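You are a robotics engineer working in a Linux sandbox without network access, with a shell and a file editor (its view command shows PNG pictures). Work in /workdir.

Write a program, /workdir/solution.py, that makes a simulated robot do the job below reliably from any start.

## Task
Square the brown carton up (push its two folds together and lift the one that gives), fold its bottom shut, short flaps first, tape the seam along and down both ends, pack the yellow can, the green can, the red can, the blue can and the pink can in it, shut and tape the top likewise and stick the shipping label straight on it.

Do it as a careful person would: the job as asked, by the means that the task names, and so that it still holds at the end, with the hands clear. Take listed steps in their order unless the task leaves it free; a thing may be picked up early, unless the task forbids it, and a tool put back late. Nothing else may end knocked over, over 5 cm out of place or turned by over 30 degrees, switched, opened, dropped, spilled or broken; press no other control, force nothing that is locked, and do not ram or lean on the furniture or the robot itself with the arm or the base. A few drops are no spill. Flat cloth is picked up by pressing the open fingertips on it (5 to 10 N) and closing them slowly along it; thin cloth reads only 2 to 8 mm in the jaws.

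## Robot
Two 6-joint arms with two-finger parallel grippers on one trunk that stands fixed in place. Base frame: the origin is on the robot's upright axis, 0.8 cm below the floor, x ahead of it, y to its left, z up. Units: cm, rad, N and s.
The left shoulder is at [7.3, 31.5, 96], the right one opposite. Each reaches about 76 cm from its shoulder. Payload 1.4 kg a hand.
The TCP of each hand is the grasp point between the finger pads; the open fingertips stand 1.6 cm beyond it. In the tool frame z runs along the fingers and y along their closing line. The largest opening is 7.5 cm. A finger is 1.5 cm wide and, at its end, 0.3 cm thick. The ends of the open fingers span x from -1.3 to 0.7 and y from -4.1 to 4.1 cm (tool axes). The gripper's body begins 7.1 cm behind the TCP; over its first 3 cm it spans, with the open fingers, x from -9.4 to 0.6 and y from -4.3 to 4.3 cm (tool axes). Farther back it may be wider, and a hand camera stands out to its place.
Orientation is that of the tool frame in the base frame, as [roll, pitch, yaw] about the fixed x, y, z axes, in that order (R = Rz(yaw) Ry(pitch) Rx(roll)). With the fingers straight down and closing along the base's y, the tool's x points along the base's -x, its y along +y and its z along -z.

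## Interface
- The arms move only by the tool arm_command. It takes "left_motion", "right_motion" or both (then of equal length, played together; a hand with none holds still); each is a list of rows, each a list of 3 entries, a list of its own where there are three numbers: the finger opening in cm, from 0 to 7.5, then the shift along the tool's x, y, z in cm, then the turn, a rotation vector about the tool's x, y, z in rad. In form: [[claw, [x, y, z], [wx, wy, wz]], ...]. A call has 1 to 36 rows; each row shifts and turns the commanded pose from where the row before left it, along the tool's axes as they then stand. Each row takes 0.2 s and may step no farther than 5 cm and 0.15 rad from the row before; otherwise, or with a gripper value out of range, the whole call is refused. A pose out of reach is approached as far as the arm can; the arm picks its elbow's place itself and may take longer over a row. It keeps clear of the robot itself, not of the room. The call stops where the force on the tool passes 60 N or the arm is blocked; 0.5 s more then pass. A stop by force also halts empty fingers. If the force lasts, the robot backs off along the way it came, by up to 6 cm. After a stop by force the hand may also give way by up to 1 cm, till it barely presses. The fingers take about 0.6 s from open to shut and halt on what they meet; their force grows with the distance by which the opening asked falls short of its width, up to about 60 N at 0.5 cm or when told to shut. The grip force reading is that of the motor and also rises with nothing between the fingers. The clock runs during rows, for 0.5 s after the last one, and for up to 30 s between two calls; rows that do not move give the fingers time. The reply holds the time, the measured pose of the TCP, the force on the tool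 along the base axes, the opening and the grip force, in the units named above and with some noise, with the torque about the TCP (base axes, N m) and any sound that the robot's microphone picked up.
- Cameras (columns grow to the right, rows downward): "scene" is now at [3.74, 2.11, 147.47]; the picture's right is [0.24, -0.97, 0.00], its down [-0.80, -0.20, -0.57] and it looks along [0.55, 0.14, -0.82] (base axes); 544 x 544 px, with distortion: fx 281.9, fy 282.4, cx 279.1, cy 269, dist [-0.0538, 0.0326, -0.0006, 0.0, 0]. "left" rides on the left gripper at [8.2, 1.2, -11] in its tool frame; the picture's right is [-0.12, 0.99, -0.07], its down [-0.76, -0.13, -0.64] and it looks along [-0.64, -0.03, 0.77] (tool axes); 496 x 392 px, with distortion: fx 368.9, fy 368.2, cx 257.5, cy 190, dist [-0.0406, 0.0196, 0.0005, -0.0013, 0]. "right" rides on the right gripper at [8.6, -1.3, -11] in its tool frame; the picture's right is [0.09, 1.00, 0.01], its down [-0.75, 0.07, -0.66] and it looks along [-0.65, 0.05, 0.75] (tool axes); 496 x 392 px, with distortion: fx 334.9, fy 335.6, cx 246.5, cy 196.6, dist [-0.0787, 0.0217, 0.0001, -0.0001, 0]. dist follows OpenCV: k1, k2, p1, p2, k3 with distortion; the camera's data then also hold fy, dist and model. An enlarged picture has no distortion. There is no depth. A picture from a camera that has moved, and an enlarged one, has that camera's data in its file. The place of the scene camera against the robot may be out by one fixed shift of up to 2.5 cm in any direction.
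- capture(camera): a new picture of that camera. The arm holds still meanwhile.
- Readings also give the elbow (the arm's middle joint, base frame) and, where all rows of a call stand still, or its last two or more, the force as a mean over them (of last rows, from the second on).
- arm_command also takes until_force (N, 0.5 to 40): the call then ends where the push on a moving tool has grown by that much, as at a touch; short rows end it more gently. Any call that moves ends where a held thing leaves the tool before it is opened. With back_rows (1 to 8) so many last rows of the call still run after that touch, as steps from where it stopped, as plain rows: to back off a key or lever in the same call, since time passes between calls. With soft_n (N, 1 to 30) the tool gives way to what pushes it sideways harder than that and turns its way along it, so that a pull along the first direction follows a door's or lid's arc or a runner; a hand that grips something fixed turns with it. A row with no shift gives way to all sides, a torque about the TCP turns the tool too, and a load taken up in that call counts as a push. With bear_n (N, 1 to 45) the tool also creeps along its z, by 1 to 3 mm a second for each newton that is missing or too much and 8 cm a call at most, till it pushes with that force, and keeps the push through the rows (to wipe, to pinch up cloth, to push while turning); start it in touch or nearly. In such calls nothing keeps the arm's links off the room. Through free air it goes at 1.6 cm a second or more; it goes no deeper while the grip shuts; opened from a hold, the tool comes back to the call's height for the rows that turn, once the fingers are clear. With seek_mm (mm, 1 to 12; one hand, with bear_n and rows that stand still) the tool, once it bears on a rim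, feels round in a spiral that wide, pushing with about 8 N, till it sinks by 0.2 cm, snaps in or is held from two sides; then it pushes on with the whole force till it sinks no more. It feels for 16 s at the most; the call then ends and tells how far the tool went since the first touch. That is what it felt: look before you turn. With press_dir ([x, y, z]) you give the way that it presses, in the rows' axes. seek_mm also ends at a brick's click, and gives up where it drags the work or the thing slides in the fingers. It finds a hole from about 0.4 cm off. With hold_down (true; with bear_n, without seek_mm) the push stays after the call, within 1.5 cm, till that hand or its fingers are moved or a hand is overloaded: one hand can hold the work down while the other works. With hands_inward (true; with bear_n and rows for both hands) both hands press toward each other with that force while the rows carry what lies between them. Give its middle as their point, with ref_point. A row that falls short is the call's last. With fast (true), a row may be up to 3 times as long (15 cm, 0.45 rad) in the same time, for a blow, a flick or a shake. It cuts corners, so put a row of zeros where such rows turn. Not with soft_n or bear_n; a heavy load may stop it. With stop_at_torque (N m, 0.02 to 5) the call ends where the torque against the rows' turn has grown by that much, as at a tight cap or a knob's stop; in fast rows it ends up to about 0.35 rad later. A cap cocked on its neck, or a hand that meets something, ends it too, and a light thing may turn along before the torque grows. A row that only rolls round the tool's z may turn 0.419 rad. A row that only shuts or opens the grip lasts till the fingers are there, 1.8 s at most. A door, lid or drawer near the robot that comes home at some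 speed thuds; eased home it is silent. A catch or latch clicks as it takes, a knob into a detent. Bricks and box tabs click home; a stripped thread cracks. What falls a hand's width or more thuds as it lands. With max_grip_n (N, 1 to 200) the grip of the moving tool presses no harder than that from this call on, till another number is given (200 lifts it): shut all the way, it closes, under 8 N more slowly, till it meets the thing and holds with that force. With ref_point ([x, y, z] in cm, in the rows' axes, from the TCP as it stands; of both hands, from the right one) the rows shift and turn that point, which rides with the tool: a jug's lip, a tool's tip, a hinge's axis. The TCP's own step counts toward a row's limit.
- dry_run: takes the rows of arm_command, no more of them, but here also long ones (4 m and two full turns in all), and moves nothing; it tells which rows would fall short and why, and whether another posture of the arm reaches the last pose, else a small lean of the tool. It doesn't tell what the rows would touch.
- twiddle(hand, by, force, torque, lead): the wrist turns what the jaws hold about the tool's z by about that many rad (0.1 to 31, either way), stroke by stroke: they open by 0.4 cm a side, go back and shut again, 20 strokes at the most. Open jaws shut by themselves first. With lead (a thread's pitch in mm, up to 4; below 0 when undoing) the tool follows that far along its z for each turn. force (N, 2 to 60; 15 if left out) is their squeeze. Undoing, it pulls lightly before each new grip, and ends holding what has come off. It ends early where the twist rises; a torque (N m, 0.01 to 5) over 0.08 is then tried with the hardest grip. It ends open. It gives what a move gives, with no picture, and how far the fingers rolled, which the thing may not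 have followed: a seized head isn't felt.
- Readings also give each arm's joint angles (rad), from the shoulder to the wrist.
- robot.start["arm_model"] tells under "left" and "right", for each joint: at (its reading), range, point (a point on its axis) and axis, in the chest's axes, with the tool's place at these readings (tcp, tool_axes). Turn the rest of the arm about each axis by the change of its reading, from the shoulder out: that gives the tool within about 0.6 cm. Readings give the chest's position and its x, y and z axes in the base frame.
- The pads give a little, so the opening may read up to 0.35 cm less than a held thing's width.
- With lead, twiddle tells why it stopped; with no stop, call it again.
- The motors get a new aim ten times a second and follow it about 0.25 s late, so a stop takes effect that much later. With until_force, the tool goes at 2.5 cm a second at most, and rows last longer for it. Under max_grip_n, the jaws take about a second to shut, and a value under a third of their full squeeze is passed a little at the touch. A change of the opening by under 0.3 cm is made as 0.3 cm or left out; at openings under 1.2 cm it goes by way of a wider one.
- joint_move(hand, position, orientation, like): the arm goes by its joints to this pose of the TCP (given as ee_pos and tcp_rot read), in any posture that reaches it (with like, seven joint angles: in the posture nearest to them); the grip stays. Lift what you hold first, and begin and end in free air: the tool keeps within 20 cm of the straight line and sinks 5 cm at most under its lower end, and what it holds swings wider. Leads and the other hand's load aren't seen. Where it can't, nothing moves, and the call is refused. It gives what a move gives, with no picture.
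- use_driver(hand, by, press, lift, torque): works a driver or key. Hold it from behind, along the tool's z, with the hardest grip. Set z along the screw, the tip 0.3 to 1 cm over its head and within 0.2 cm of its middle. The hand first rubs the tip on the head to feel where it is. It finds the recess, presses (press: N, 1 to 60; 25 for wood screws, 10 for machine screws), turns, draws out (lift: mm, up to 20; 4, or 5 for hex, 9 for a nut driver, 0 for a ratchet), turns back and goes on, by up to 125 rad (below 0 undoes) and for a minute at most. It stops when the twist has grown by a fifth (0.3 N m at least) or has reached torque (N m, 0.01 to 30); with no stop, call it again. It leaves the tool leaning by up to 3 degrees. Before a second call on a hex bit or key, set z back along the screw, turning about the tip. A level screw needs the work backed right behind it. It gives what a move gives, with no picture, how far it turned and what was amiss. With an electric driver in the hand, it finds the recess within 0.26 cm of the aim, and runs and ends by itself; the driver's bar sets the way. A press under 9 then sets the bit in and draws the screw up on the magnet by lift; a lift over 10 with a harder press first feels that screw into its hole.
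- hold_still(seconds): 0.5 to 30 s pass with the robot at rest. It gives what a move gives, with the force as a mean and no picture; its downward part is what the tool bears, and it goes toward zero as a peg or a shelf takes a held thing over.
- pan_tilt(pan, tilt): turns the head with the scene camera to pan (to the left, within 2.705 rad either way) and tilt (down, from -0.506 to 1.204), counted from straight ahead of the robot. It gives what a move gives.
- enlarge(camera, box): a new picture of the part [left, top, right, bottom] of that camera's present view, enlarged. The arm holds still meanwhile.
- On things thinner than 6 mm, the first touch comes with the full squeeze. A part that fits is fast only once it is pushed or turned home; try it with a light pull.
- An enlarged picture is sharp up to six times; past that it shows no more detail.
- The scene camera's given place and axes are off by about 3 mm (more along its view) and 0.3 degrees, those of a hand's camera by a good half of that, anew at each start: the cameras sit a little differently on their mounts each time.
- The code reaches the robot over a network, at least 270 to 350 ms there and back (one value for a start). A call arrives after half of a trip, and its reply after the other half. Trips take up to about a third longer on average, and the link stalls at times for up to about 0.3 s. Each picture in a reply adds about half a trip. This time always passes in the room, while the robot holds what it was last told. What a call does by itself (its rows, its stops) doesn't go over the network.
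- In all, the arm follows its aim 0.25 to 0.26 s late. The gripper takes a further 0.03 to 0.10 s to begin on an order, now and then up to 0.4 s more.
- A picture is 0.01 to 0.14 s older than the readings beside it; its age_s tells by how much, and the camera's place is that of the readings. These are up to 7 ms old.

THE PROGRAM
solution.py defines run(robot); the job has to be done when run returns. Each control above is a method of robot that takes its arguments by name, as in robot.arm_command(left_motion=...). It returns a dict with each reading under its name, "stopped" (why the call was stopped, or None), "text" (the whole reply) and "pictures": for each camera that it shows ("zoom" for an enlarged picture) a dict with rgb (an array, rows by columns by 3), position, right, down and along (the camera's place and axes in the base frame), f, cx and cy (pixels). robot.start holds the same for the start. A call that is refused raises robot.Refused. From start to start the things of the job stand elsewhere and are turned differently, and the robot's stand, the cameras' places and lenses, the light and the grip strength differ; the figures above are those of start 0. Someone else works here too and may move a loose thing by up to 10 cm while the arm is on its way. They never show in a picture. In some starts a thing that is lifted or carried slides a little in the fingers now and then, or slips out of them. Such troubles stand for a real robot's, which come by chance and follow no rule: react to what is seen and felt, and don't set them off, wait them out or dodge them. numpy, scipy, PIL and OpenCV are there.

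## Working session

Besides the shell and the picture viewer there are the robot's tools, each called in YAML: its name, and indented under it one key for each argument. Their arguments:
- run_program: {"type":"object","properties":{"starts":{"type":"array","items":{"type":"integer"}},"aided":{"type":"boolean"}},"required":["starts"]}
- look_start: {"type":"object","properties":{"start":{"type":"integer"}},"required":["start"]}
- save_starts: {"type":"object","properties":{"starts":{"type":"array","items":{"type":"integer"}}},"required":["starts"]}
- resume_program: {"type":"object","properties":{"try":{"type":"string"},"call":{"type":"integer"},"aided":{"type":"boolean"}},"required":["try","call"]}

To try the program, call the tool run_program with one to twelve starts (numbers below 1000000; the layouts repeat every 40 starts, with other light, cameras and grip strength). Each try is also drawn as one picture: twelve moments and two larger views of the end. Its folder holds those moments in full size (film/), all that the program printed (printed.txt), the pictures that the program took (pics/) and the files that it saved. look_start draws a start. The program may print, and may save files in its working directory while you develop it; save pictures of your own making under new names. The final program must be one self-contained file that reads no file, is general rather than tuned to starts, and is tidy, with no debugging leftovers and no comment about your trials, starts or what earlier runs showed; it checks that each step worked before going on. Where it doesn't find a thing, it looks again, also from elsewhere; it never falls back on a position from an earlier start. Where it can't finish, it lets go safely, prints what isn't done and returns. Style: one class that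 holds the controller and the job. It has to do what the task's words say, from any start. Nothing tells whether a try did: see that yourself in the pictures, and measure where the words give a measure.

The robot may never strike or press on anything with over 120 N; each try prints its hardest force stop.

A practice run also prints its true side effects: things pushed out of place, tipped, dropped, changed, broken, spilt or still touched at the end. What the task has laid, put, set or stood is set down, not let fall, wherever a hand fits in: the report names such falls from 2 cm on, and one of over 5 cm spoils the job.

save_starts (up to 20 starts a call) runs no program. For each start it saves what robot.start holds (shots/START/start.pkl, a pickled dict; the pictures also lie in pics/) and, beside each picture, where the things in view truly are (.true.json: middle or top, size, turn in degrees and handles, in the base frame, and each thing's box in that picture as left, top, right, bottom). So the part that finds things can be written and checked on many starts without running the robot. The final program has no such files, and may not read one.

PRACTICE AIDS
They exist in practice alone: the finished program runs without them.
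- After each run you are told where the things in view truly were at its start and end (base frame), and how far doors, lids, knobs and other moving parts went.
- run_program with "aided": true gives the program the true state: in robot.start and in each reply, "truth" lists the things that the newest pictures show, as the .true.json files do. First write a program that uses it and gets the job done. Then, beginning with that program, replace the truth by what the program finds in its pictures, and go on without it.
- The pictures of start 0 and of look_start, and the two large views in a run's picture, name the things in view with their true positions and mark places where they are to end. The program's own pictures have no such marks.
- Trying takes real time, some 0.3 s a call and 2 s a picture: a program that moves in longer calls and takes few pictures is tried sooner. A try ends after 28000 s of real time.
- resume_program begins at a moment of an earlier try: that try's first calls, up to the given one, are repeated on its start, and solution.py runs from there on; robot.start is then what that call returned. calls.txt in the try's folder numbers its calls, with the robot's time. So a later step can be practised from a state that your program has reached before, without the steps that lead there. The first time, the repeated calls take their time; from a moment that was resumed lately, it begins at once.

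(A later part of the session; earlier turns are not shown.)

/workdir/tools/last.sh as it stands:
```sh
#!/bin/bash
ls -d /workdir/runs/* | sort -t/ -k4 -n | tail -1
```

```bash
cd /workdir; d=$(tools/last.sh); python3 -c "
import pickle
D=pickle.load(open('$d/dry.pkl','rb'))
for d in D[:5]: print(d[2][:700]); print()
"
```

```text
every row is in reach

every row is in reach

left hand would fall short: row 6, 7, 8, 9, 10, 11, 12, 13, 14, 15, 16, 17, 18, 19, 20, 21, 22, 23, 24, 25, 26, 27, 28, 29, 30, 31, 32, 33, 34, 35, 36 (row 6: the arm would meet the robot's body; short by 10.1 cm and 0.332 rad; no clear posture reaches the last pose from here; it does with the tool turned by [-0.017, 0.244, -0.07] rad about the base axes)

every row is in reach

every row is in reach
```

```bash
cd /workdir && cat lib0.py
```

```text
import numpy as np, cv2, pickle, base64, json
from scipy.spatial.transform import Rotation
np.set_printoptions(precision=2,suppress=True,linewidth=170)
SIDE={'left':-1.0,'right':1.0}
HANDS=('left','right')
LO=np.array([-2.583,-1.536,0.035,-1.536,0.035,-2.059]); HI=np.array([3.019,2.059,3.054,1.536,3.107,2.059])
X,Y,Z=np.eye(3); KP=np.array([80,80,80,10,10,10.])
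def V(*a): return np.array(a,float)
def unit(v):
    v=np.asarray(v,float); return v/np.linalg.norm(v)
def rot(axis,a): return Rotation.from_rotvec(unit(axis)*a).as_matrix()
def rvec(R): return Rotation.from_matrix(R).as_rotvec()
def rmat(v): return Rotation.from_rotvec(v).as_matrix()
rad=np.radians; deg=np.degrees
def frame(z,x=None,y=None):
    z=unit(z)
    if x is not None:
        x=unit(x-z*(z@x)); return np.c_[x,np.cross(z,x),z]
    y=unit(y-z*(z@y)); return np.c_[np.cross(y,z),y,z]
def fk(h,q,links=False):
    s=SIDE[h]; R=rot(Z,s*q[0]); p0=V(6,-30*s,96)+R@V(2,0,0)
    R=R@rot(Y,q[1]); p1=p0+R@V(0,0,26.4)
    R=R@rot(Y,q[2]); p2=p1+R@V(-6,0,24.5)
    R=R@rot(Y,q[3]); p3=p2+R@V(0,0,7.4)
    R=R@rot(X,s*(q[4]-np.pi/2))@rot(Z,s*q[5]); p=p3+R@V(4.4,0,16.63)
    if links: return p,R,[p0,p1,p2,p3]
    return p,R
def ik(h,p,R):
    """joint angles and margin (rad) to the nearest limit; negative when out of reach"""
    s=SIDE[h]; w=p-R@V(4.4,0,16.63)-V(6,-30*s,96)
    a=np.arctan2(w[1],w[0]); ca,sa=np.cos(a),np.sin(a)
    M=np.array([[ca,sa,0],[-sa,ca,0],[0,0,1]])@R
    b=np.arcsin(np.clip(-M[1,2],-1,1)); pitch=np.arctan2(M[0,2],M[2,2]); roll=np.arctan2(M[1,0],M[1,1])
    if pitch<-0.5: pitch+=2*np.pi
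    r=np.hypot(w[0],w[1])-2-7.4*np.sin(pitch); z=w[2]-7.4*np.cos(pitch)
    l1,l2=26.4,25.224; d=np.hypot(r,z); c=(d*d-l1*l1-l2*l2)/(2*l1*l2)
    e=np.arccos(np.clip(c,-1,1)); q1=np.arctan2(r,z)-np.arctan2(l2*np.sin(e),l1+l2*np.cos(e)); q2=e+0.2402
    q=V(s*a,q1,q2,pitch-q1-q2,np.pi/2+s*b,s*roll)
    return q,min((q-LO).min(),(HI-q).min(),(l1+l2-d)/10)
def jac(h,q,point=None):
    s=SIDE[h]; p,R,L=fk(h,q,True); point=p if point is None else point; A=rot(Z,s*q[0]); y=A@Y
    ax=[s*Z,y,y,y,s*(A@rot(Y,q[1]+q[2]+q[3])@X),s*R[:,2]]; o=[V(6,-30*s,96),L[0],L[1],L[2],L[3],L[3]]
    return np.array([np.r_[np.cross(a,point-b)/100,a] for a,b in zip(ax,o)]).T
def project(c,P):
    d=np.asarray(P,float)-c['position']; w=d@c['along']; x=d@c['right']/w; y=d@c['down']/w
    k1,k2,p1,p2,k3=c.get('dist',[0]*5); r2=x*x+y*y; g=1+r2*(k1+r2*(k2+r2*k3))
    return np.stack([c['cx']+c['f']*(x*g+2*p1*x*y+p2*(r2+2*x*x)),c['cy']+c.get('fy',c['f'])*(y*g+p1*(r2+2*y*y)+2*p2*x*y)],-1)
def rays(c,uv):
    uv=np.asarray(uv,float); K=np.array([[c['f'],0,c['cx']],[0,c.get('fy',c['f']),c['cy']],[0,0,1]])
    n=cv2.undistortPoints(uv.reshape(-1,1,2),K,np.array(c.get('dist',[0]*5),float)).reshape(uv.shape)
    return n[...,:1]*np.array(c['right'])+n[...,1:]*np.array(c['down'])+np.array(c['along'])
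def on_plane(c,uv,z):
    d=rays(c,uv); return np.array(c['position'])+d*((z-c['position'][2])/d[...,2:])
def rectify(c,o,ex,ey,w,h,res):
    j,i=np.meshgrid(np.arange(int(w*res)),np.arange(int(h*res)))
    uv=project(c,o+j[...,None]/res*ex+i[...,None]/res*ey).astype(np.float32)
    return cv2.remap(c['rgb'],uv[...,0],uv[...,1],cv2.INTER_LINEAR)
def turns(axis,a):
    c,s=np.cos(a),np.sin(a); M=np.zeros((len(a),3,3)); i,j=(axis+1)%3,(axis+2)%3
    M[:,axis,axis]=1; M[:,i,i]=M[:,j,j]=c; M[:,j,i]=s; M[:,i,j]=-s; return M
def hand_balls(w):
    b=[(-4.4,0,-13,3.5),(-4.4,0,-17,4.5),(8.4,0,-11,2.8),(3.5,0,-11.5,1.6)]
    for g in (-1,1): b+=[(-0.3,g*(w/2+0.1),0.8,0.9),(-1,g*(w/2+0.2),-1.5,1.5),(-1.8,g*(w/2+0.4),-4.3,2.3),(-5,g*(w/2+0.6),-6,2),(-1.7,g*2,-9,2.9),(-7,g*2,-9,2.9)]
    return np.array(b)
def arm_balls(h,Q,balls):
    s=SIDE[h]; R=turns(2,s*Q[:,0]); p0=V(6,-30*s,96)+R@V(2,0,0)
    R=R@turns(1,Q[:,1]); p1=p0+R@V(0,0,26.4); R=R@turns(1,Q[:,2]); fore=[p1+R@V(-6,0,z) for z in (4,9,14,19,24.5)]
    R=R@turns(1,Q[:,3]); p3=fore[-1]+R@V(0,0,7.4); R=R@turns(0,s*(Q[:,4]-np.pi/2))@turns(2,s*Q[:,5]); p=p3+R@V(4.4,0,16.63)
    return np.concatenate([np.stack([p1]+fore,1),p[:,None]+np.einsum('nij,kj->nki',R,balls[:,:3])],1),np.r_[5,4,3.5,3.5,3.5,4.5,balls[:,3]]
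def box_gap(P,box):
    c,R,half=box; d=np.abs((P-c)@R)-half
    return np.linalg.norm(np.maximum(d,0),axis=-1)+np.minimum(d.max(-1),0)
BODY=[(V(0,0,81.5),np.eye(3),V(16.2,45,3)),(V(5,30,90),np.eye(3),V(5,5,8)),(V(5,-30,90),np.eye(3),V(5,5,8)),(V(-5,0,115),np.eye(3),V(4,4,35)),(V(2,0,150),np.eye(3),V(7,7,7))]
class Base:
    world={}; carried={}
    def balls(s,h,w=None): return np.r_[hand_balls(s.aim[h][2] if w is None else w),s.carried.get(h,np.zeros((0,4)))]
    def gaps(s,h,Q,w=None,skip=()):
        P,r=arm_balls(h,np.atleast_2d(Q),s.balls(h,w)); o=HANDS[h=='left']; O,ro=arm_balls(o,s.q[o][None],s.balls(o))
        g=(np.linalg.norm(P[:,:,None]-O[0],axis=-1)-ro).min(-1)-1
        for b in BODY+[b for k,b in s.world.items() if k not in skip]: g=np.minimum(g,box_gap(P,b))
        return (g-r).min(1)
    def route(s,h,a,b,w):
        rng=np.random.default_rng(0); W=V(45,45,35,22,17,9); ga,gb=s.gaps(h,[a,b],w)
        dist=lambda u,v:np.linalg.norm((u-v)*W,axis=-1)
        def free(u,v):
            Q=np.linspace(u,v,int(dist(u,v)/2)+2)
            return (s.gaps(h,Q,w)>np.minimum(2.5,np.minimum(ga-0.2+0.15*dist(Q,a),gb-0.2+0.15*dist(Q,b)))).all()
        if free(a,b): return [a,b]
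        trees=[[[a]],[[b]]]; best=None
        for i in range(1500):
            q=np.clip(a+(b-a)*rng.uniform(-0.1,1.1)+rng.normal(size=6)*rng.uniform(2,12+i/40)/W,LO+0.1,HI-0.1); q[2]=max(q[2],0.5)
            if s.gaps(h,q,w)[0]<2.5: continue
            got=[]
            for t in trees:
                for path in [t[0]]+sorted(t[1:],key=lambda p:dist(p[-1],q))[:1]:
                    if free(path[-1],q): t.append(path+[q]); got.append(t[-1]); break
            if len(got)==2:
                path=np.array(got[0]+got[1][-2::-1]); cost=dist(path[1:],path[:-1]).sum()
                if best is None or cost<best[0]: best=(cost,path)
            if best and i>80: return best[1]
        raise RuntimeError(f'no route {h} {ga} {gb}')
    def travel(s,h,p,R,w=None,F=None):
        w=s.aim[h][2] if w is None else w; q,m=ik(h,p,R)
        if m<0: s.log('UNREACHABLE travel',h,p,q,m)
        way=s.route(h,s.q[h],np.clip(q,LO,HI),max(w,s.aim[h][2])); rows=[]
        for a,b in zip(way,way[1:]):
            n=2
            while True:
                P=[fk(h,q) for q in np.linspace(a,b,n)]
                if all(np.linalg.norm(v[0]-u[0])<4.3 and np.linalg.norm(rvec(u[1].T@v[1]))<0.13 for u,v in zip(P,P[1:])): break
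                n+=1+n//8
            rows+=[(p,R,w,0*Z) for p,R in P[1:]]
        return s.play({h:rows})
    def __init__(s,robot,state=None):
        s.robot=robot; s.r=dict(robot.start); s.n=0
        s.cmd={}; s.q={}; s.lead={}; s.aim={h:(0,0,7.5) for h in HANDS}; s.load={h:(0,0*Z) for h in HANDS}; s.point={h:1.6*Z for h in HANDS}
        if not state:
            for h in HANDS: s.sync(h)
        s.scene=None
        if 'scene' in s.r.get('pictures',{}): s.scene={k:v for k,v in s.r['pictures']['scene'].items() if k!='rgb'}
        if state: s.__dict__.update(state)
    def log(s,*a):
        with open('log.txt','a') as f: print(f'[{s.n}]',*a,file=f)
    def save(s,tag=''):
        pickle.dump({k:v for k,v in s.__dict__.items() if k not in('robot','r')}|{'r':{k:v for k,v in s.r.items() if k!='pictures'}},open(f'state_{s.n}.pkl','wb')); s.log('CHECKPOINT',tag)
    def call(s,name,**kw):
        s.n+=1
        r=getattr(s.robot,name)(**kw); s.r.update(r)
        if r.get('stopped'): s.log('STOP',r['stopped'])
        for l in r['text'].split('\n'):
            if l and not l.startswith(('t:','left_','right_','chest','head','left joints','right joints','stopped','taken','stops so far')) and 'times; it has' not in l: s.log('TEXT',l)
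        if r.get('truth') and r.get('pictures'): json.dump(r['truth'],open(f'truth_{s.n:03d}.json','w'))
        s.short='out of reach' in r['text']
        for k,c in r.get('pictures',{}).items():
            cv2.imwrite(f'p{s.n:03d}{k[0]}.jpg',c['rgb'][...,::-1],[1,95]); pickle.dump(({a:b for a,b in c.items() if a!='rgb'},{h:s.pose(h) for h in HANDS}),open(f'p{s.n:03d}{k[0]}.pkl','wb'))
        return r
    def pose(s,h): return V(*s.r[h+'_ee_pos']),Rotation.from_euler('xyz',s.r[h+'_tcp_rot']).as_matrix()
    def joints(s,h): return np.delete(s.r[h+'_joint angles'],2)
    def force(s,h): return V(*s.r[h+'_ft_force'])
    def felt(s,h):
        """force that the tool's working point exerts, from the give of the joints"""
        p,R=s.pose(h); q=ik(h,p,R)[0]; W=1/V(0.4,1.2,0.8,0.1,0.1,0.1); J=jac(h,q,p+R@s.point[h])[:3]
        return s.aim[h][3]+np.linalg.lstsq(J.T*W[:,None],KP*(s.q[h]-q)*W,rcond=None)[0]
    def slip(s,h):
        p,R=s.pose(h); return p+R@s.point[h]-s.aim[h][0]-s.aim[h][1]@s.point[h]
    def show(s,tag='',hands=HANDS):
        for h in hands:
            p,R=s.pose(h); c,C=s.aim[h][:2]
            s.log(tag,h[0],'p',p.round(1),'err',(p-c).round(1),'felt',s.felt(h).round(1),'op',s.r[h+'_opening'],round(s.r[h+'_gripper_force']))
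    def lead_pose(s,h,p,R,F):
        q,m=ik(h,p,R)
        if m<0: s.log('UNREACHABLE',h,p,q,m)
        q=np.clip(q,LO,HI); w=p-R@V(4.4,0,16.63)
        lag=V(4.5,0.39*np.hypot(w[0]-6,w[1]+30*SIDE[h]),10,8,7,7)/1000
        s.lead[h]=np.clip(s.lead[h]+2*(q-s.q[h]),-lag,lag); s.q[h]=q
        wt,com=s.load[h]; J=jac(h,q)
        wrench=np.r_[F+wt*Z,(np.cross(R@s.point[h],F)+np.cross(R@com,wt*Z))/100]
        return fk(h,np.clip(q+s.lead[h]+J.T@wrench/KP,np.maximum(LO+0.02,V(-9,-9,0.3,-9,-9,-9)),HI-0.02))
    def play(s,paths,**kw):
        """paths: hand -> list of (p,R,claw,F)"""
        n=max(len(v) for v in paths.values())
        paths={h:v+[v[-1]]*(n-len(v)) for h,v in paths.items()}; rows={h:[] for h in paths}
        for i in range(n):
            nxt={h:s.lead_pose(h,v[i][0],v[i][1],v[i][3]) for h,v in paths.items()}
            k=int(max(max(np.linalg.norm(p-s.cmd[h][0])/4.9,np.linalg.norm(rvec(s.cmd[h][1].T@R))/0.148) for h,(p,R) in nxt.items()))+1
            for h,(p,R) in nxt.items():
                p0,R0=s.cmd[h]; w=rvec(R0.T@R)/k
                for j in range(k): rows[h].append([float(paths[h][i][2]),((R0@rmat(w*j)).T@(p-p0)/k).tolist(),w.tolist()])
                s.cmd[h]=(p,R); s.aim[h]=paths[h][i]
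        n=len(rows[h]); parts=-(-n//36); size=-(-n//parts)
        for i in range(0,n,size):
            r=s.call('arm_command',**{h+'_motion':v[i:i+size] for h,v in rows.items()},**kw)
            if s.short: raise RuntimeError('short')
            if r['stopped']:
                for h in paths: s.sync(h)
                return r
        return r
    def sync(s,h,pose=None):
        p,R=pose or s.pose(h); s.cmd[h]=(p,R); s.aim[h]=(p,R,s.aim[h][2],0*Z); s.q[h]=ik(h,p,R)[0]; s.lead[h]=np.zeros(6)
    def fill(s,cur,t):
        t=tuple(t)+(None,)*(4-len(t))
        return (cur[0] if t[0] is None else np.asarray(t[0],float),cur[1] if t[1] is None else t[1],cur[2] if t[2] is None else t[2],0*Z if t[3] is None else t[3])
    def go(s,left=None,right=None,v=3.0,w=0.12,hold=0,**kw):
        """each: list of (p,R[,claw[,F]]) waypoints or one"""
        W={h:(t if isinstance(t,list) else [t]) for h,t in (('left',left),('right',right)) if t is not None}
        m=max(len(t) for t in W.values()); cur={h:s.aim[h] for h in W}; paths={h:[] for h in W}
        for k in range(m):
            nxt={h:s.fill(cur[h],t[min(k,len(t)-1)]) for h,t in W.items()}
            n=max(1,*[int(np.ceil(max(np.linalg.norm(nxt[h][0]-cur[h][0])/v,np.linalg.norm(rvec(cur[h][1].T@nxt[h][1]))/w,np.linalg.norm(nxt[h][3]-cur[h][3])/3)-1e-6)) for h in W])
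            for h in W:
                a,b=cur[h],nxt[h]; o=rvec(a[1].T@b[1])
                paths[h]+=[(a[0]+(b[0]-a[0])*t,a[1]@rmat(o*t),b[2],a[3]+(b[3]-a[3])*t) for t in np.arange(1,n+1)/n]
            cur=nxt
        for h in W: paths[h]+=[paths[h][-1]]*hold
        return s.play(paths,**kw)
    def goj(s,left=None,right=None,v=4.0,w=0.12,**kw):
        T={h:s.fill(s.aim[h],t) for h,t in (('left',left),('right',right)) if t is not None}
        Q={h:(s.q[h],ik(h,t[0],t[1])[0]) for h,t in T.items()}; n=2
        while True:
            paths={h:[fk(h,a+(b-a)*t) for t in np.arange(n+1)/n] for h,(a,b) in Q.items()}
            if all(np.linalg.norm(b[0]-a[0])<v and np.linalg.norm(rvec(a[1].T@b[1]))<w for P in paths.values() for a,b in zip(P,P[1:])): break
            n+=2
        return s.play({h:[(p,R,T[h][2],0*Z) for p,R in P[1:]] for h,P in paths.items()},**kw)
    def jm(s,h,p,R):
        r=s.call('joint_move',hand=h,position=[float(a) for a in p],orientation=Rotation.from_matrix(R).as_euler('xyz').tolist())
        s.sync(h,None if r['stopped'] else (np.asarray(p,float),R))
        return r
    def view_pose(s,h,target,d,dist,off=0.25):
        """tool pose whose camera sees target along d from dist, a little above the picture's middle"""
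        cp=V(8.4,0,-11); ca=rot(Y,off)@V(-0.645,0,0.76); best=None; d=unit(d)
        for a in np.arange(0,6.28,0.1):
            R=rot(d,a)@frame(d,x=V(0.3,0.9,0.1))@frame(ca,y=Y).T; p=target-d*dist-R@cp; m=ik(h,p,R)[1]
            low=min((p+R@v)[2] for v in (V(0,0,2),V(-9,5,-7),V(-9,-5,-7),cp))
            m=min(m,(low-target[2]-2)/10)
            if best is None or m>best[0]: best=(m,p,R)
        s.log('view margin',best[0]); return best[1:]
    def cap(s,cam='scene'):
        c=s.call('capture',camera=cam)['pictures'][cam]
        if cam=='scene': s.scene={k:v for k,v in c.items() if k!='rgb'}
        return c
    def zoom(s,P,half):
        u=project(s.scene,P); r=half*s.scene['f']/((np.asarray(P)-s.scene['position'])@s.scene['along'])
        u=np.clip(u,r,544-r)
        return s.call('enlarge',camera='scene',box=[int(u[0]-r),int(u[1]-r),int(u[0]+r),int(u[1]+r)])['pictures']['zoom']
    def snap(s,tag='',P=None,half=26):
        c=s.cap() if P is None else s.zoom(P,half); T=s.truth()
        b=T.get('brown carton'); i=T.get('brown carton inside')
        s.log(tag,{''.join(w[:2] for w in k.split()[2:4]):t['now'] for k,t in T.items() if abs(t.get('now',0))>0.9},b and (b['centre'],b['yaw'],b['tilt']),i and i['top'])
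        return c
    def truth(s): return {t['name']:t for t in s.r.get('truth',[])}
DOWN=np.diag([-1.,1,-1])
```

```bash
cd /workdir && cat exp/inc1.py && echo ------- && cat exp/e25.py && echo ------ && cat exp/e26.py && cat tools/mk.py tools/last.sh && ls exp tools runs
```

```text
def side(h,c,ex,th,gap=0,f=0,al=25,w=7.5):
    n=-ex*SIDE[h]; th=rad(th); al=rad(al); u=np.cross(Z,ex)*np.sin(th)+Z*np.cos(th); z=n*np.cos(al)+u*np.sin(al)
    return c-n*(10.5+1.75+gap)-0.3*u,frame(z,x=n*np.sin(al)-u*np.cos(al)),w,f*n
def both(s,fn,args,j=False,**kw):
    if j: return s.goj(left=fn('left',*args),right=fn('right',*args),**kw)
    return s.go(left=[fn('left',*a) for a in args],right=[fn('right',*a) for a in args],**kw)
def tip(s,c0,e0,c1,e1,t0,t1,z0,f=6):
    M=(c0+c1)/2
    both(s,side,(c0+10*Z,e0,(t0+170)/2,3),j=True)
    both(s,side,[(c0,e0,t0,3)]); both(s,side,[(c0,e0,t0,0),(c0,e0,t0,0,f)],v=1); s.show('squeeze'); s.snap('sq',M)
    a,b=V(*c0[:2],z0+17),V(*c1[:2],z0+17)
    both(s,side,[(a+(b-a)*t,unit(e0+(e1-e0)*t),t0+(t1-t0)*t,0,f) for t in np.linspace(0,1,10)],v=1.5,w=0.1); s.show('turned'); s.snap('turned',M)
    both(s,side,[(c1,e1,t1,0,f),(c1,e1,t1,0,0)],v=0.8); s.snap('down',M)
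    both(s,side,[(c1,e1,t1,3),(c1+4*Z,e1,170,5)],v=1.5); s.snap('free',M)
def pinch(h,c,ex,t,beta=0,back=0,w=0,lean=0,up=1.0,gam=18):
    """t: 0 lying, 90 standing"""
    Q=rot(ex,-rad(t)); ea=Q@np.cross(ex,Z); ew=Q@(Z*np.cos(rad(lean))+ex*np.sin(rad(lean))); out=ex*SIDE[h]
    d=ea*np.cos(rad(beta))+np.cross(ew,ea)*SIDE[h]*np.sin(rad(beta))
    R=frame(-d*np.cos(rad(gam))-ew*np.sin(rad(gam)),x=-ew)
    return c+5.55*ea+10.3*out+(6.0+back)*d+up*ew,R,w
def lpinch(h,c,ex,t,th,back=0,w=0):
    """hold on the far/upper long flap; t: 0 lying, 90 standing; th: pitch of the fingers"""
    ey=np.cross(Z,ex); Q=rot(ex,-rad(t)); z=ey*np.sin(rad(th))+Z*np.cos(rad(th))
    return c-5.55*(Q@ey)+7.4*(Q@Z)-(5.5+back)*z,frame(z,x=ex*SIDE[h]),w
def poke(h,c,ex,ang,r=6.0,tilt=36,y=0,w=0,F=0*Z):
    """fingertip on the outer face of a short flap; c: middle of the rim"""
    out=ex*SIDE[h]; a=rad(ang); z=-out*np.sin(rad(tilt))-Z*np.cos(rad(tilt))
    tip=c+10.3*out+r*(Z*np.cos(a)-out*np.sin(a))+0.4*(out*np.cos(a)+Z*np.sin(a))+y*np.cross(Z,ex)
    return tip-1.6*z,frame(z,x=out),w,F
def spinch(h,c,ex,ang,z=0,w=0):
    out=ex*SIDE[h]; Q=rot(Z,rad(ang-90)*0.5); R=Q@frame(-Z+0.3*np.cross(Z,ex),y=-ex)
    return c+Q.T@out*10.6+(6+z)*Z,R,w
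def rim(s):
    T=s.truth(); a=V(*T['brown carton left wall']['centre']); b=V(*T['brown carton right wall']['centre'])
    return (a+b)/2+5.55*Z,unit((b-a)*V(1,1,0)),T['brown carton left wall']['now']
def fork(h,c,ex,ang,r=6.3,f=0,w=4,tilt=20,fwd=0.3):
    """outer finger's pad on the outer face of a short flap; c: middle of the rim"""
    out=ex*SIDE[h]; a=rad(ang); t=rad(tilt); yo=out*np.cos(t)-Z*np.sin(t); z=unit(-out*np.sin(t)-Z*np.cos(t)+fwd*np.cross(Z,ex))
    tip=c-0.3*Z+10.6*out+r*(Z*np.cos(a)-out*np.sin(a))+0.2*(out*np.cos(a)+Z*np.sin(a))
    return tip-1.6*z-w/2*yo,frame(z,y=-yo*SIDE[h]),w,-f*(out*np.cos(a)+Z*np.sin(a))
def lfork(h,c,ex,ang,r=6.3,f=0,w=4,x=0):
    """left: far long flap, right: near one"""
    out=-np.cross(Z,ex)*SIDE[h]; a=rad(ang); t=rad(np.interp(ang,[0,70],[-15,5]) if h=='left' else 45); yo=out*np.cos(t)-Z*np.sin(t); z=unit(-out*np.sin(t)-Z*np.cos(t)+(0.55 if h=='left' else -0.2)*ex)
    tip=c+7.6*out+r*(Z*np.cos(a)-out*np.sin(a))+0.2*(out*np.cos(a)+Z*np.sin(a))+x*ex
    w=0 if h=='right' else np.interp(ang,[45,90],[w,0])
    return tip-1.6*z-w/2*yo,frame(z,y=yo),w,-f*(out*np.cos(a)+Z*np.sin(a))
def jaw(h,c,ex,lam,u,z,w,gam=20,x=7.3,F=0*Z,outer=False,cam=1):
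    """(u,z): place of the inner (or outer) fingertip from the far hinge"""
    ey=np.cross(Z,ex); out=ex*SIDE[h]; l=rad(lam); g=rad(gam); d=-ey*np.sin(l)+Z*np.cos(l); yo=ey*np.cos(l)+Z*np.sin(l); zz=-d*np.cos(g)-out*np.sin(g)
    return c+x*out+(7.6-u)*ey+z*Z+(-w/2 if outer else w/2)*yo-1.6*zz,frame(zz,x=cam*out),w,F
def near(c,ex,ang,t,r=6.0,f=0,x=-6,g=0.35):
    ey=np.cross(Z,ex); a=rad(ang); t=rad(t); z=unit(ey*np.sin(t)-Z*np.cos(t)-g*ex); n=-ey*np.cos(a)+Z*np.sin(a)
    return c-7.6*ey+r*(Z*np.cos(a)+ey*np.sin(a))+0.3*n+x*ex-1.6*z,frame(z,x=ex),0,-f*n
def far(c,ex,lam,b,r,w,f=2,x=7.3,gam=20):
    b=rad(b); return jaw('left',c,ex,lam,r*np.sin(b)-0.3*np.cos(b),r*np.cos(b)+0.3*np.sin(b),w,gam,x,-f*(np.cross(Z,ex)*np.cos(b)+Z*np.sin(b)),True)
def clear(L,R):
    Q=[arm_balls(h,ik(h,t[0],t[1])[0][None],hand_balls(t[2])) for h,t in zip(HANDS,(L,R))]
    return (np.linalg.norm(Q[0][0][0][:,None]-Q[1][0][0],axis=-1)-Q[0][1][:,None]-Q[1][1]).min().round(1),[round(float(ik(h,t[0],t[1])[1]),2) for h,t in zip(HANDS,(L,R))]
def farp(c,ex,ang,r=6.0,f=0,x=-3,gam=38,lam=0):
    ey=np.cross(Z,ex); a=rad(ang); n=ey*np.cos(a)+Z*np.sin(a)
    return jaw('left',c,ex,lam,r*np.sin(a)-0.5*np.cos(a),r*np.cos(a)+0.5*np.sin(a),0,gam,-x,-f*n)
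def hold(c,ex,z,w,f=0,x=-6.5,gam=18):
    return jaw('left',c,ex,0,7.6+w/2,z,w,gam,-x,-f*Z)
def swing(s,P,outs,a0,a1,f0,step=12,r=6.3,fmax=14):
    a={h:a0 for h in P}; f={h:f0 for h in P}
    T=lambda h,a:-(outs[h]*np.cos(rad(a))+Z*np.sin(rad(a)))
    for k in range(16):
        t={h:min(a1,a[h]+step,min(a.values())+step+8) for h in P}
        s.go(**{h:P[h](t[h])[:3]+(f[h]*T(h,t[h]),) for h in P},v=0.6)
        for h in P:
            a[h]=t[h]+deg(s.slip(h)@T(h,t[h])/r); f[h]=np.clip(s.felt(h)@T(h,a[h]),1,fmax)
        s.log('swing',[(round(a[h]),f[h].round(1),s.felt(h).round(1)) for h in P])
        if min(a.values())>a1-6: return True
-------
#include exp/inc1.py
def run(robot):
    s=Base(robot,STATE); z0=s.z0; c,ex,a=rim(s); M=c; s.c,s.ex=c,ex; ey=np.cross(Z,ex)
    s.world['carton']=(c-5.55*Z,np.c_[ex,ey,Z],V(11,8,13.2))
    N=lambda a,f=0,r=6:near(c,ex,a,50,r,f,-3,0)
    Fa=lambda a,f=0,r=6:far(c,ex,np.interp(a,[0,70],[15,0]),a,r,np.interp(a,[60,85],[4.5,2.5]),f,3,24)
    s.travel('right',*N(-20)[:3]); s.travel('left',*Fa(-12,0,9)[:3]); s.go(left=[Fa(-12),Fa(0)],right=N(0),v=1.5)
    swing(s,{'left':Fa,'right':N},{'left':ey,'right':-ey},0,40,4); s.show(); s.snap('40',M)
    swing(s,{'left':Fa,'right':N},{'left':ey,'right':-ey},40,90,5); s.show(); s.snap('90',M); s.save()
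    s.go(left=[Fa(a) for a in (75,60,45,30)]+[Fa(25,0,10)],right=[N(a) for a in (75,60,45,30)]+[N(0,0,10)],v=1.5); s.snap('free',M); s.save(); c,ex,a=rim(s); s.c,s.ex=c,ex
    s.travel('right',V(30,-35,100),frame(V(0.5,0,-0.87),x=X*-1),5)
    s.go(left=[hold(c,ex,7,7.5),hold(c,ex,3.2,7.5),hold(c,ex,2,6.3,3),hold(c,ex,1,5.7,6),hold(c,ex,0.2,5.5,16)],v=1); s.show(); s.snap('hold',M); s.save()
------
import re
def run(robot):
    s=Base(robot,None); rng=np.random.default_rng(1); out=[]
    home={h:(V(35,-32*SIDE[h],102),frame(V(0.7,0,-0.7),y=Y)) for h in HANDS}
    for h in HANDS: s.jm(h,*home[h])
    def gap(P,w):
        Q=[arm_balls(h,ik(h,*P[h])[0][None],hand_balls(w[h])) for h in HANDS]
        return (np.linalg.norm(Q[0][0][0][:,None]-Q[1][0][0],axis=-1)-Q[0][1][:,None]-Q[1][1]).min()
    while len(out)<700:
        c=V(rng.uniform(28,48),rng.uniform(-12,12),rng.uniform(85,102)); E={}; w={h:float(rng.choice([0,7.5])) for h in HANDS}
        for h in HANDS:
            for k in range(200):
                z=unit(rng.normal(size=3)*0.6+V(0.5,0.3*SIDE[h],-0.7)); R=frame(z,x=rng.normal(size=3)); p=c+rng.normal(size=3)*V(6,6,3)
                if ik(h,p,R)[1]>0.15: break
            E[h]=(p,R)
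        if gap(E,w)>0: continue
        d=unit(Y+rng.normal(size=3)*0.4); at=lambda t:{h:(E[h][0]-SIDE[h]*t*d,E[h][1]) for h in HANDS}
        ts=np.arange(25,-0.1,-0.5); g=np.array([gap(at(t),w) for t in ts])
        if g[0]<12: continue
        t0=ts[np.argmax(g<12)]; ts=t0-0.25*np.arange(31)
        if min(ik(h,*at(t)[h])[1] for h in HANDS for t in ts[::5])<0.1: continue
        rows={}
        for h in HANDS:
            qa,qb=ik(h,*home[h])[0],ik(h,*at(t0)[h])[0]; qm=qb.copy(); qm[0]=qa[0]
            P=[home[h]]+[fk(h,q) for q in np.linspace(qa,qm,4)[1:]]+[fk(h,q) for q in np.linspace(qm,qb,4)[1:3]]+[at(t)[h] for t in ts]
            rows[h+'_motion']=[[w[h],(a[1].T@(b[0]-a[0])).tolist(),rvec(a[1].T@b[1]).tolist()] for a,b in zip(P,P[1:])]
        try: r=robot.dry_run(**rows)
        except robot.Refused as e: s.log(e); continue
        out.append(([at(t) for t in ts],w,r['text']))
    pickle.dump(out,open('dry.pkl','wb'))
#!/usr/bin/env python3
# mk.py exp/file.py [runs/xxx call]  -> solution.py  (experiment on top of lib0.py)
import sys,base64,glob,re
src=open(sys.argv[1]).read()
src=re.sub(r'^#include (\S+)$',lambda m:open('/workdir/'+m.group(1)).read(),src,flags=re.M)
st='STATE=None\n'
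if len(sys.argv)>2:
    d=glob.glob('/workdir/runs/'+sys.argv[2]+'*')[0]
    st='STATE=pickle.loads(base64.b64decode(%r))\n'%base64.b64encode(open(f'{d}/state_{sys.argv[3]}.pkl','rb').read()).decode(); print(d)
code=open('/workdir/lib0.py').read()+st+src
compile(code,'s','exec'); open('/workdir/solution.py','w').write(code)
#!/bin/bash
ls -d /workdir/runs/* | sort -t/ -k4 -n | tail -1
exp:
e01.py
e02.py
e03.py
e04.py
e05.py
e06.py
e07.py
e08.py
e09.py
e10.py
e11.py
e12.py
e13.py
e14.py
e15.py
e16.py
e17.py
e18.py
e19.py
e20.py
e21.py
e22.py
e23.py
e24.py
e25.py
e26.py
inc1.py

runs:
002_start5
004_start5
005_start5
006_start14
007_start18
008_start18
009_start18
010_start18
011_start18
012_start18
013_start18
014_start18
015_start18
016_start18
017_start18
018_start18
019_start18
020_start18
021_start18
022_start18
023_start18
024_start18
025_start18
026_start18
027_start18
028_start18
029_start18
030_start18
031_start18
032_start18
033_start18
034_start18
035_start18
036_start18
037_start18
038_start18
039_start18
040_start18
041_start18
042_start18
043_start18
044_start18
045_start18
046_start18
047_start18

tools:
last.sh
layouts.py
mk.py
mont.py
off.py
```

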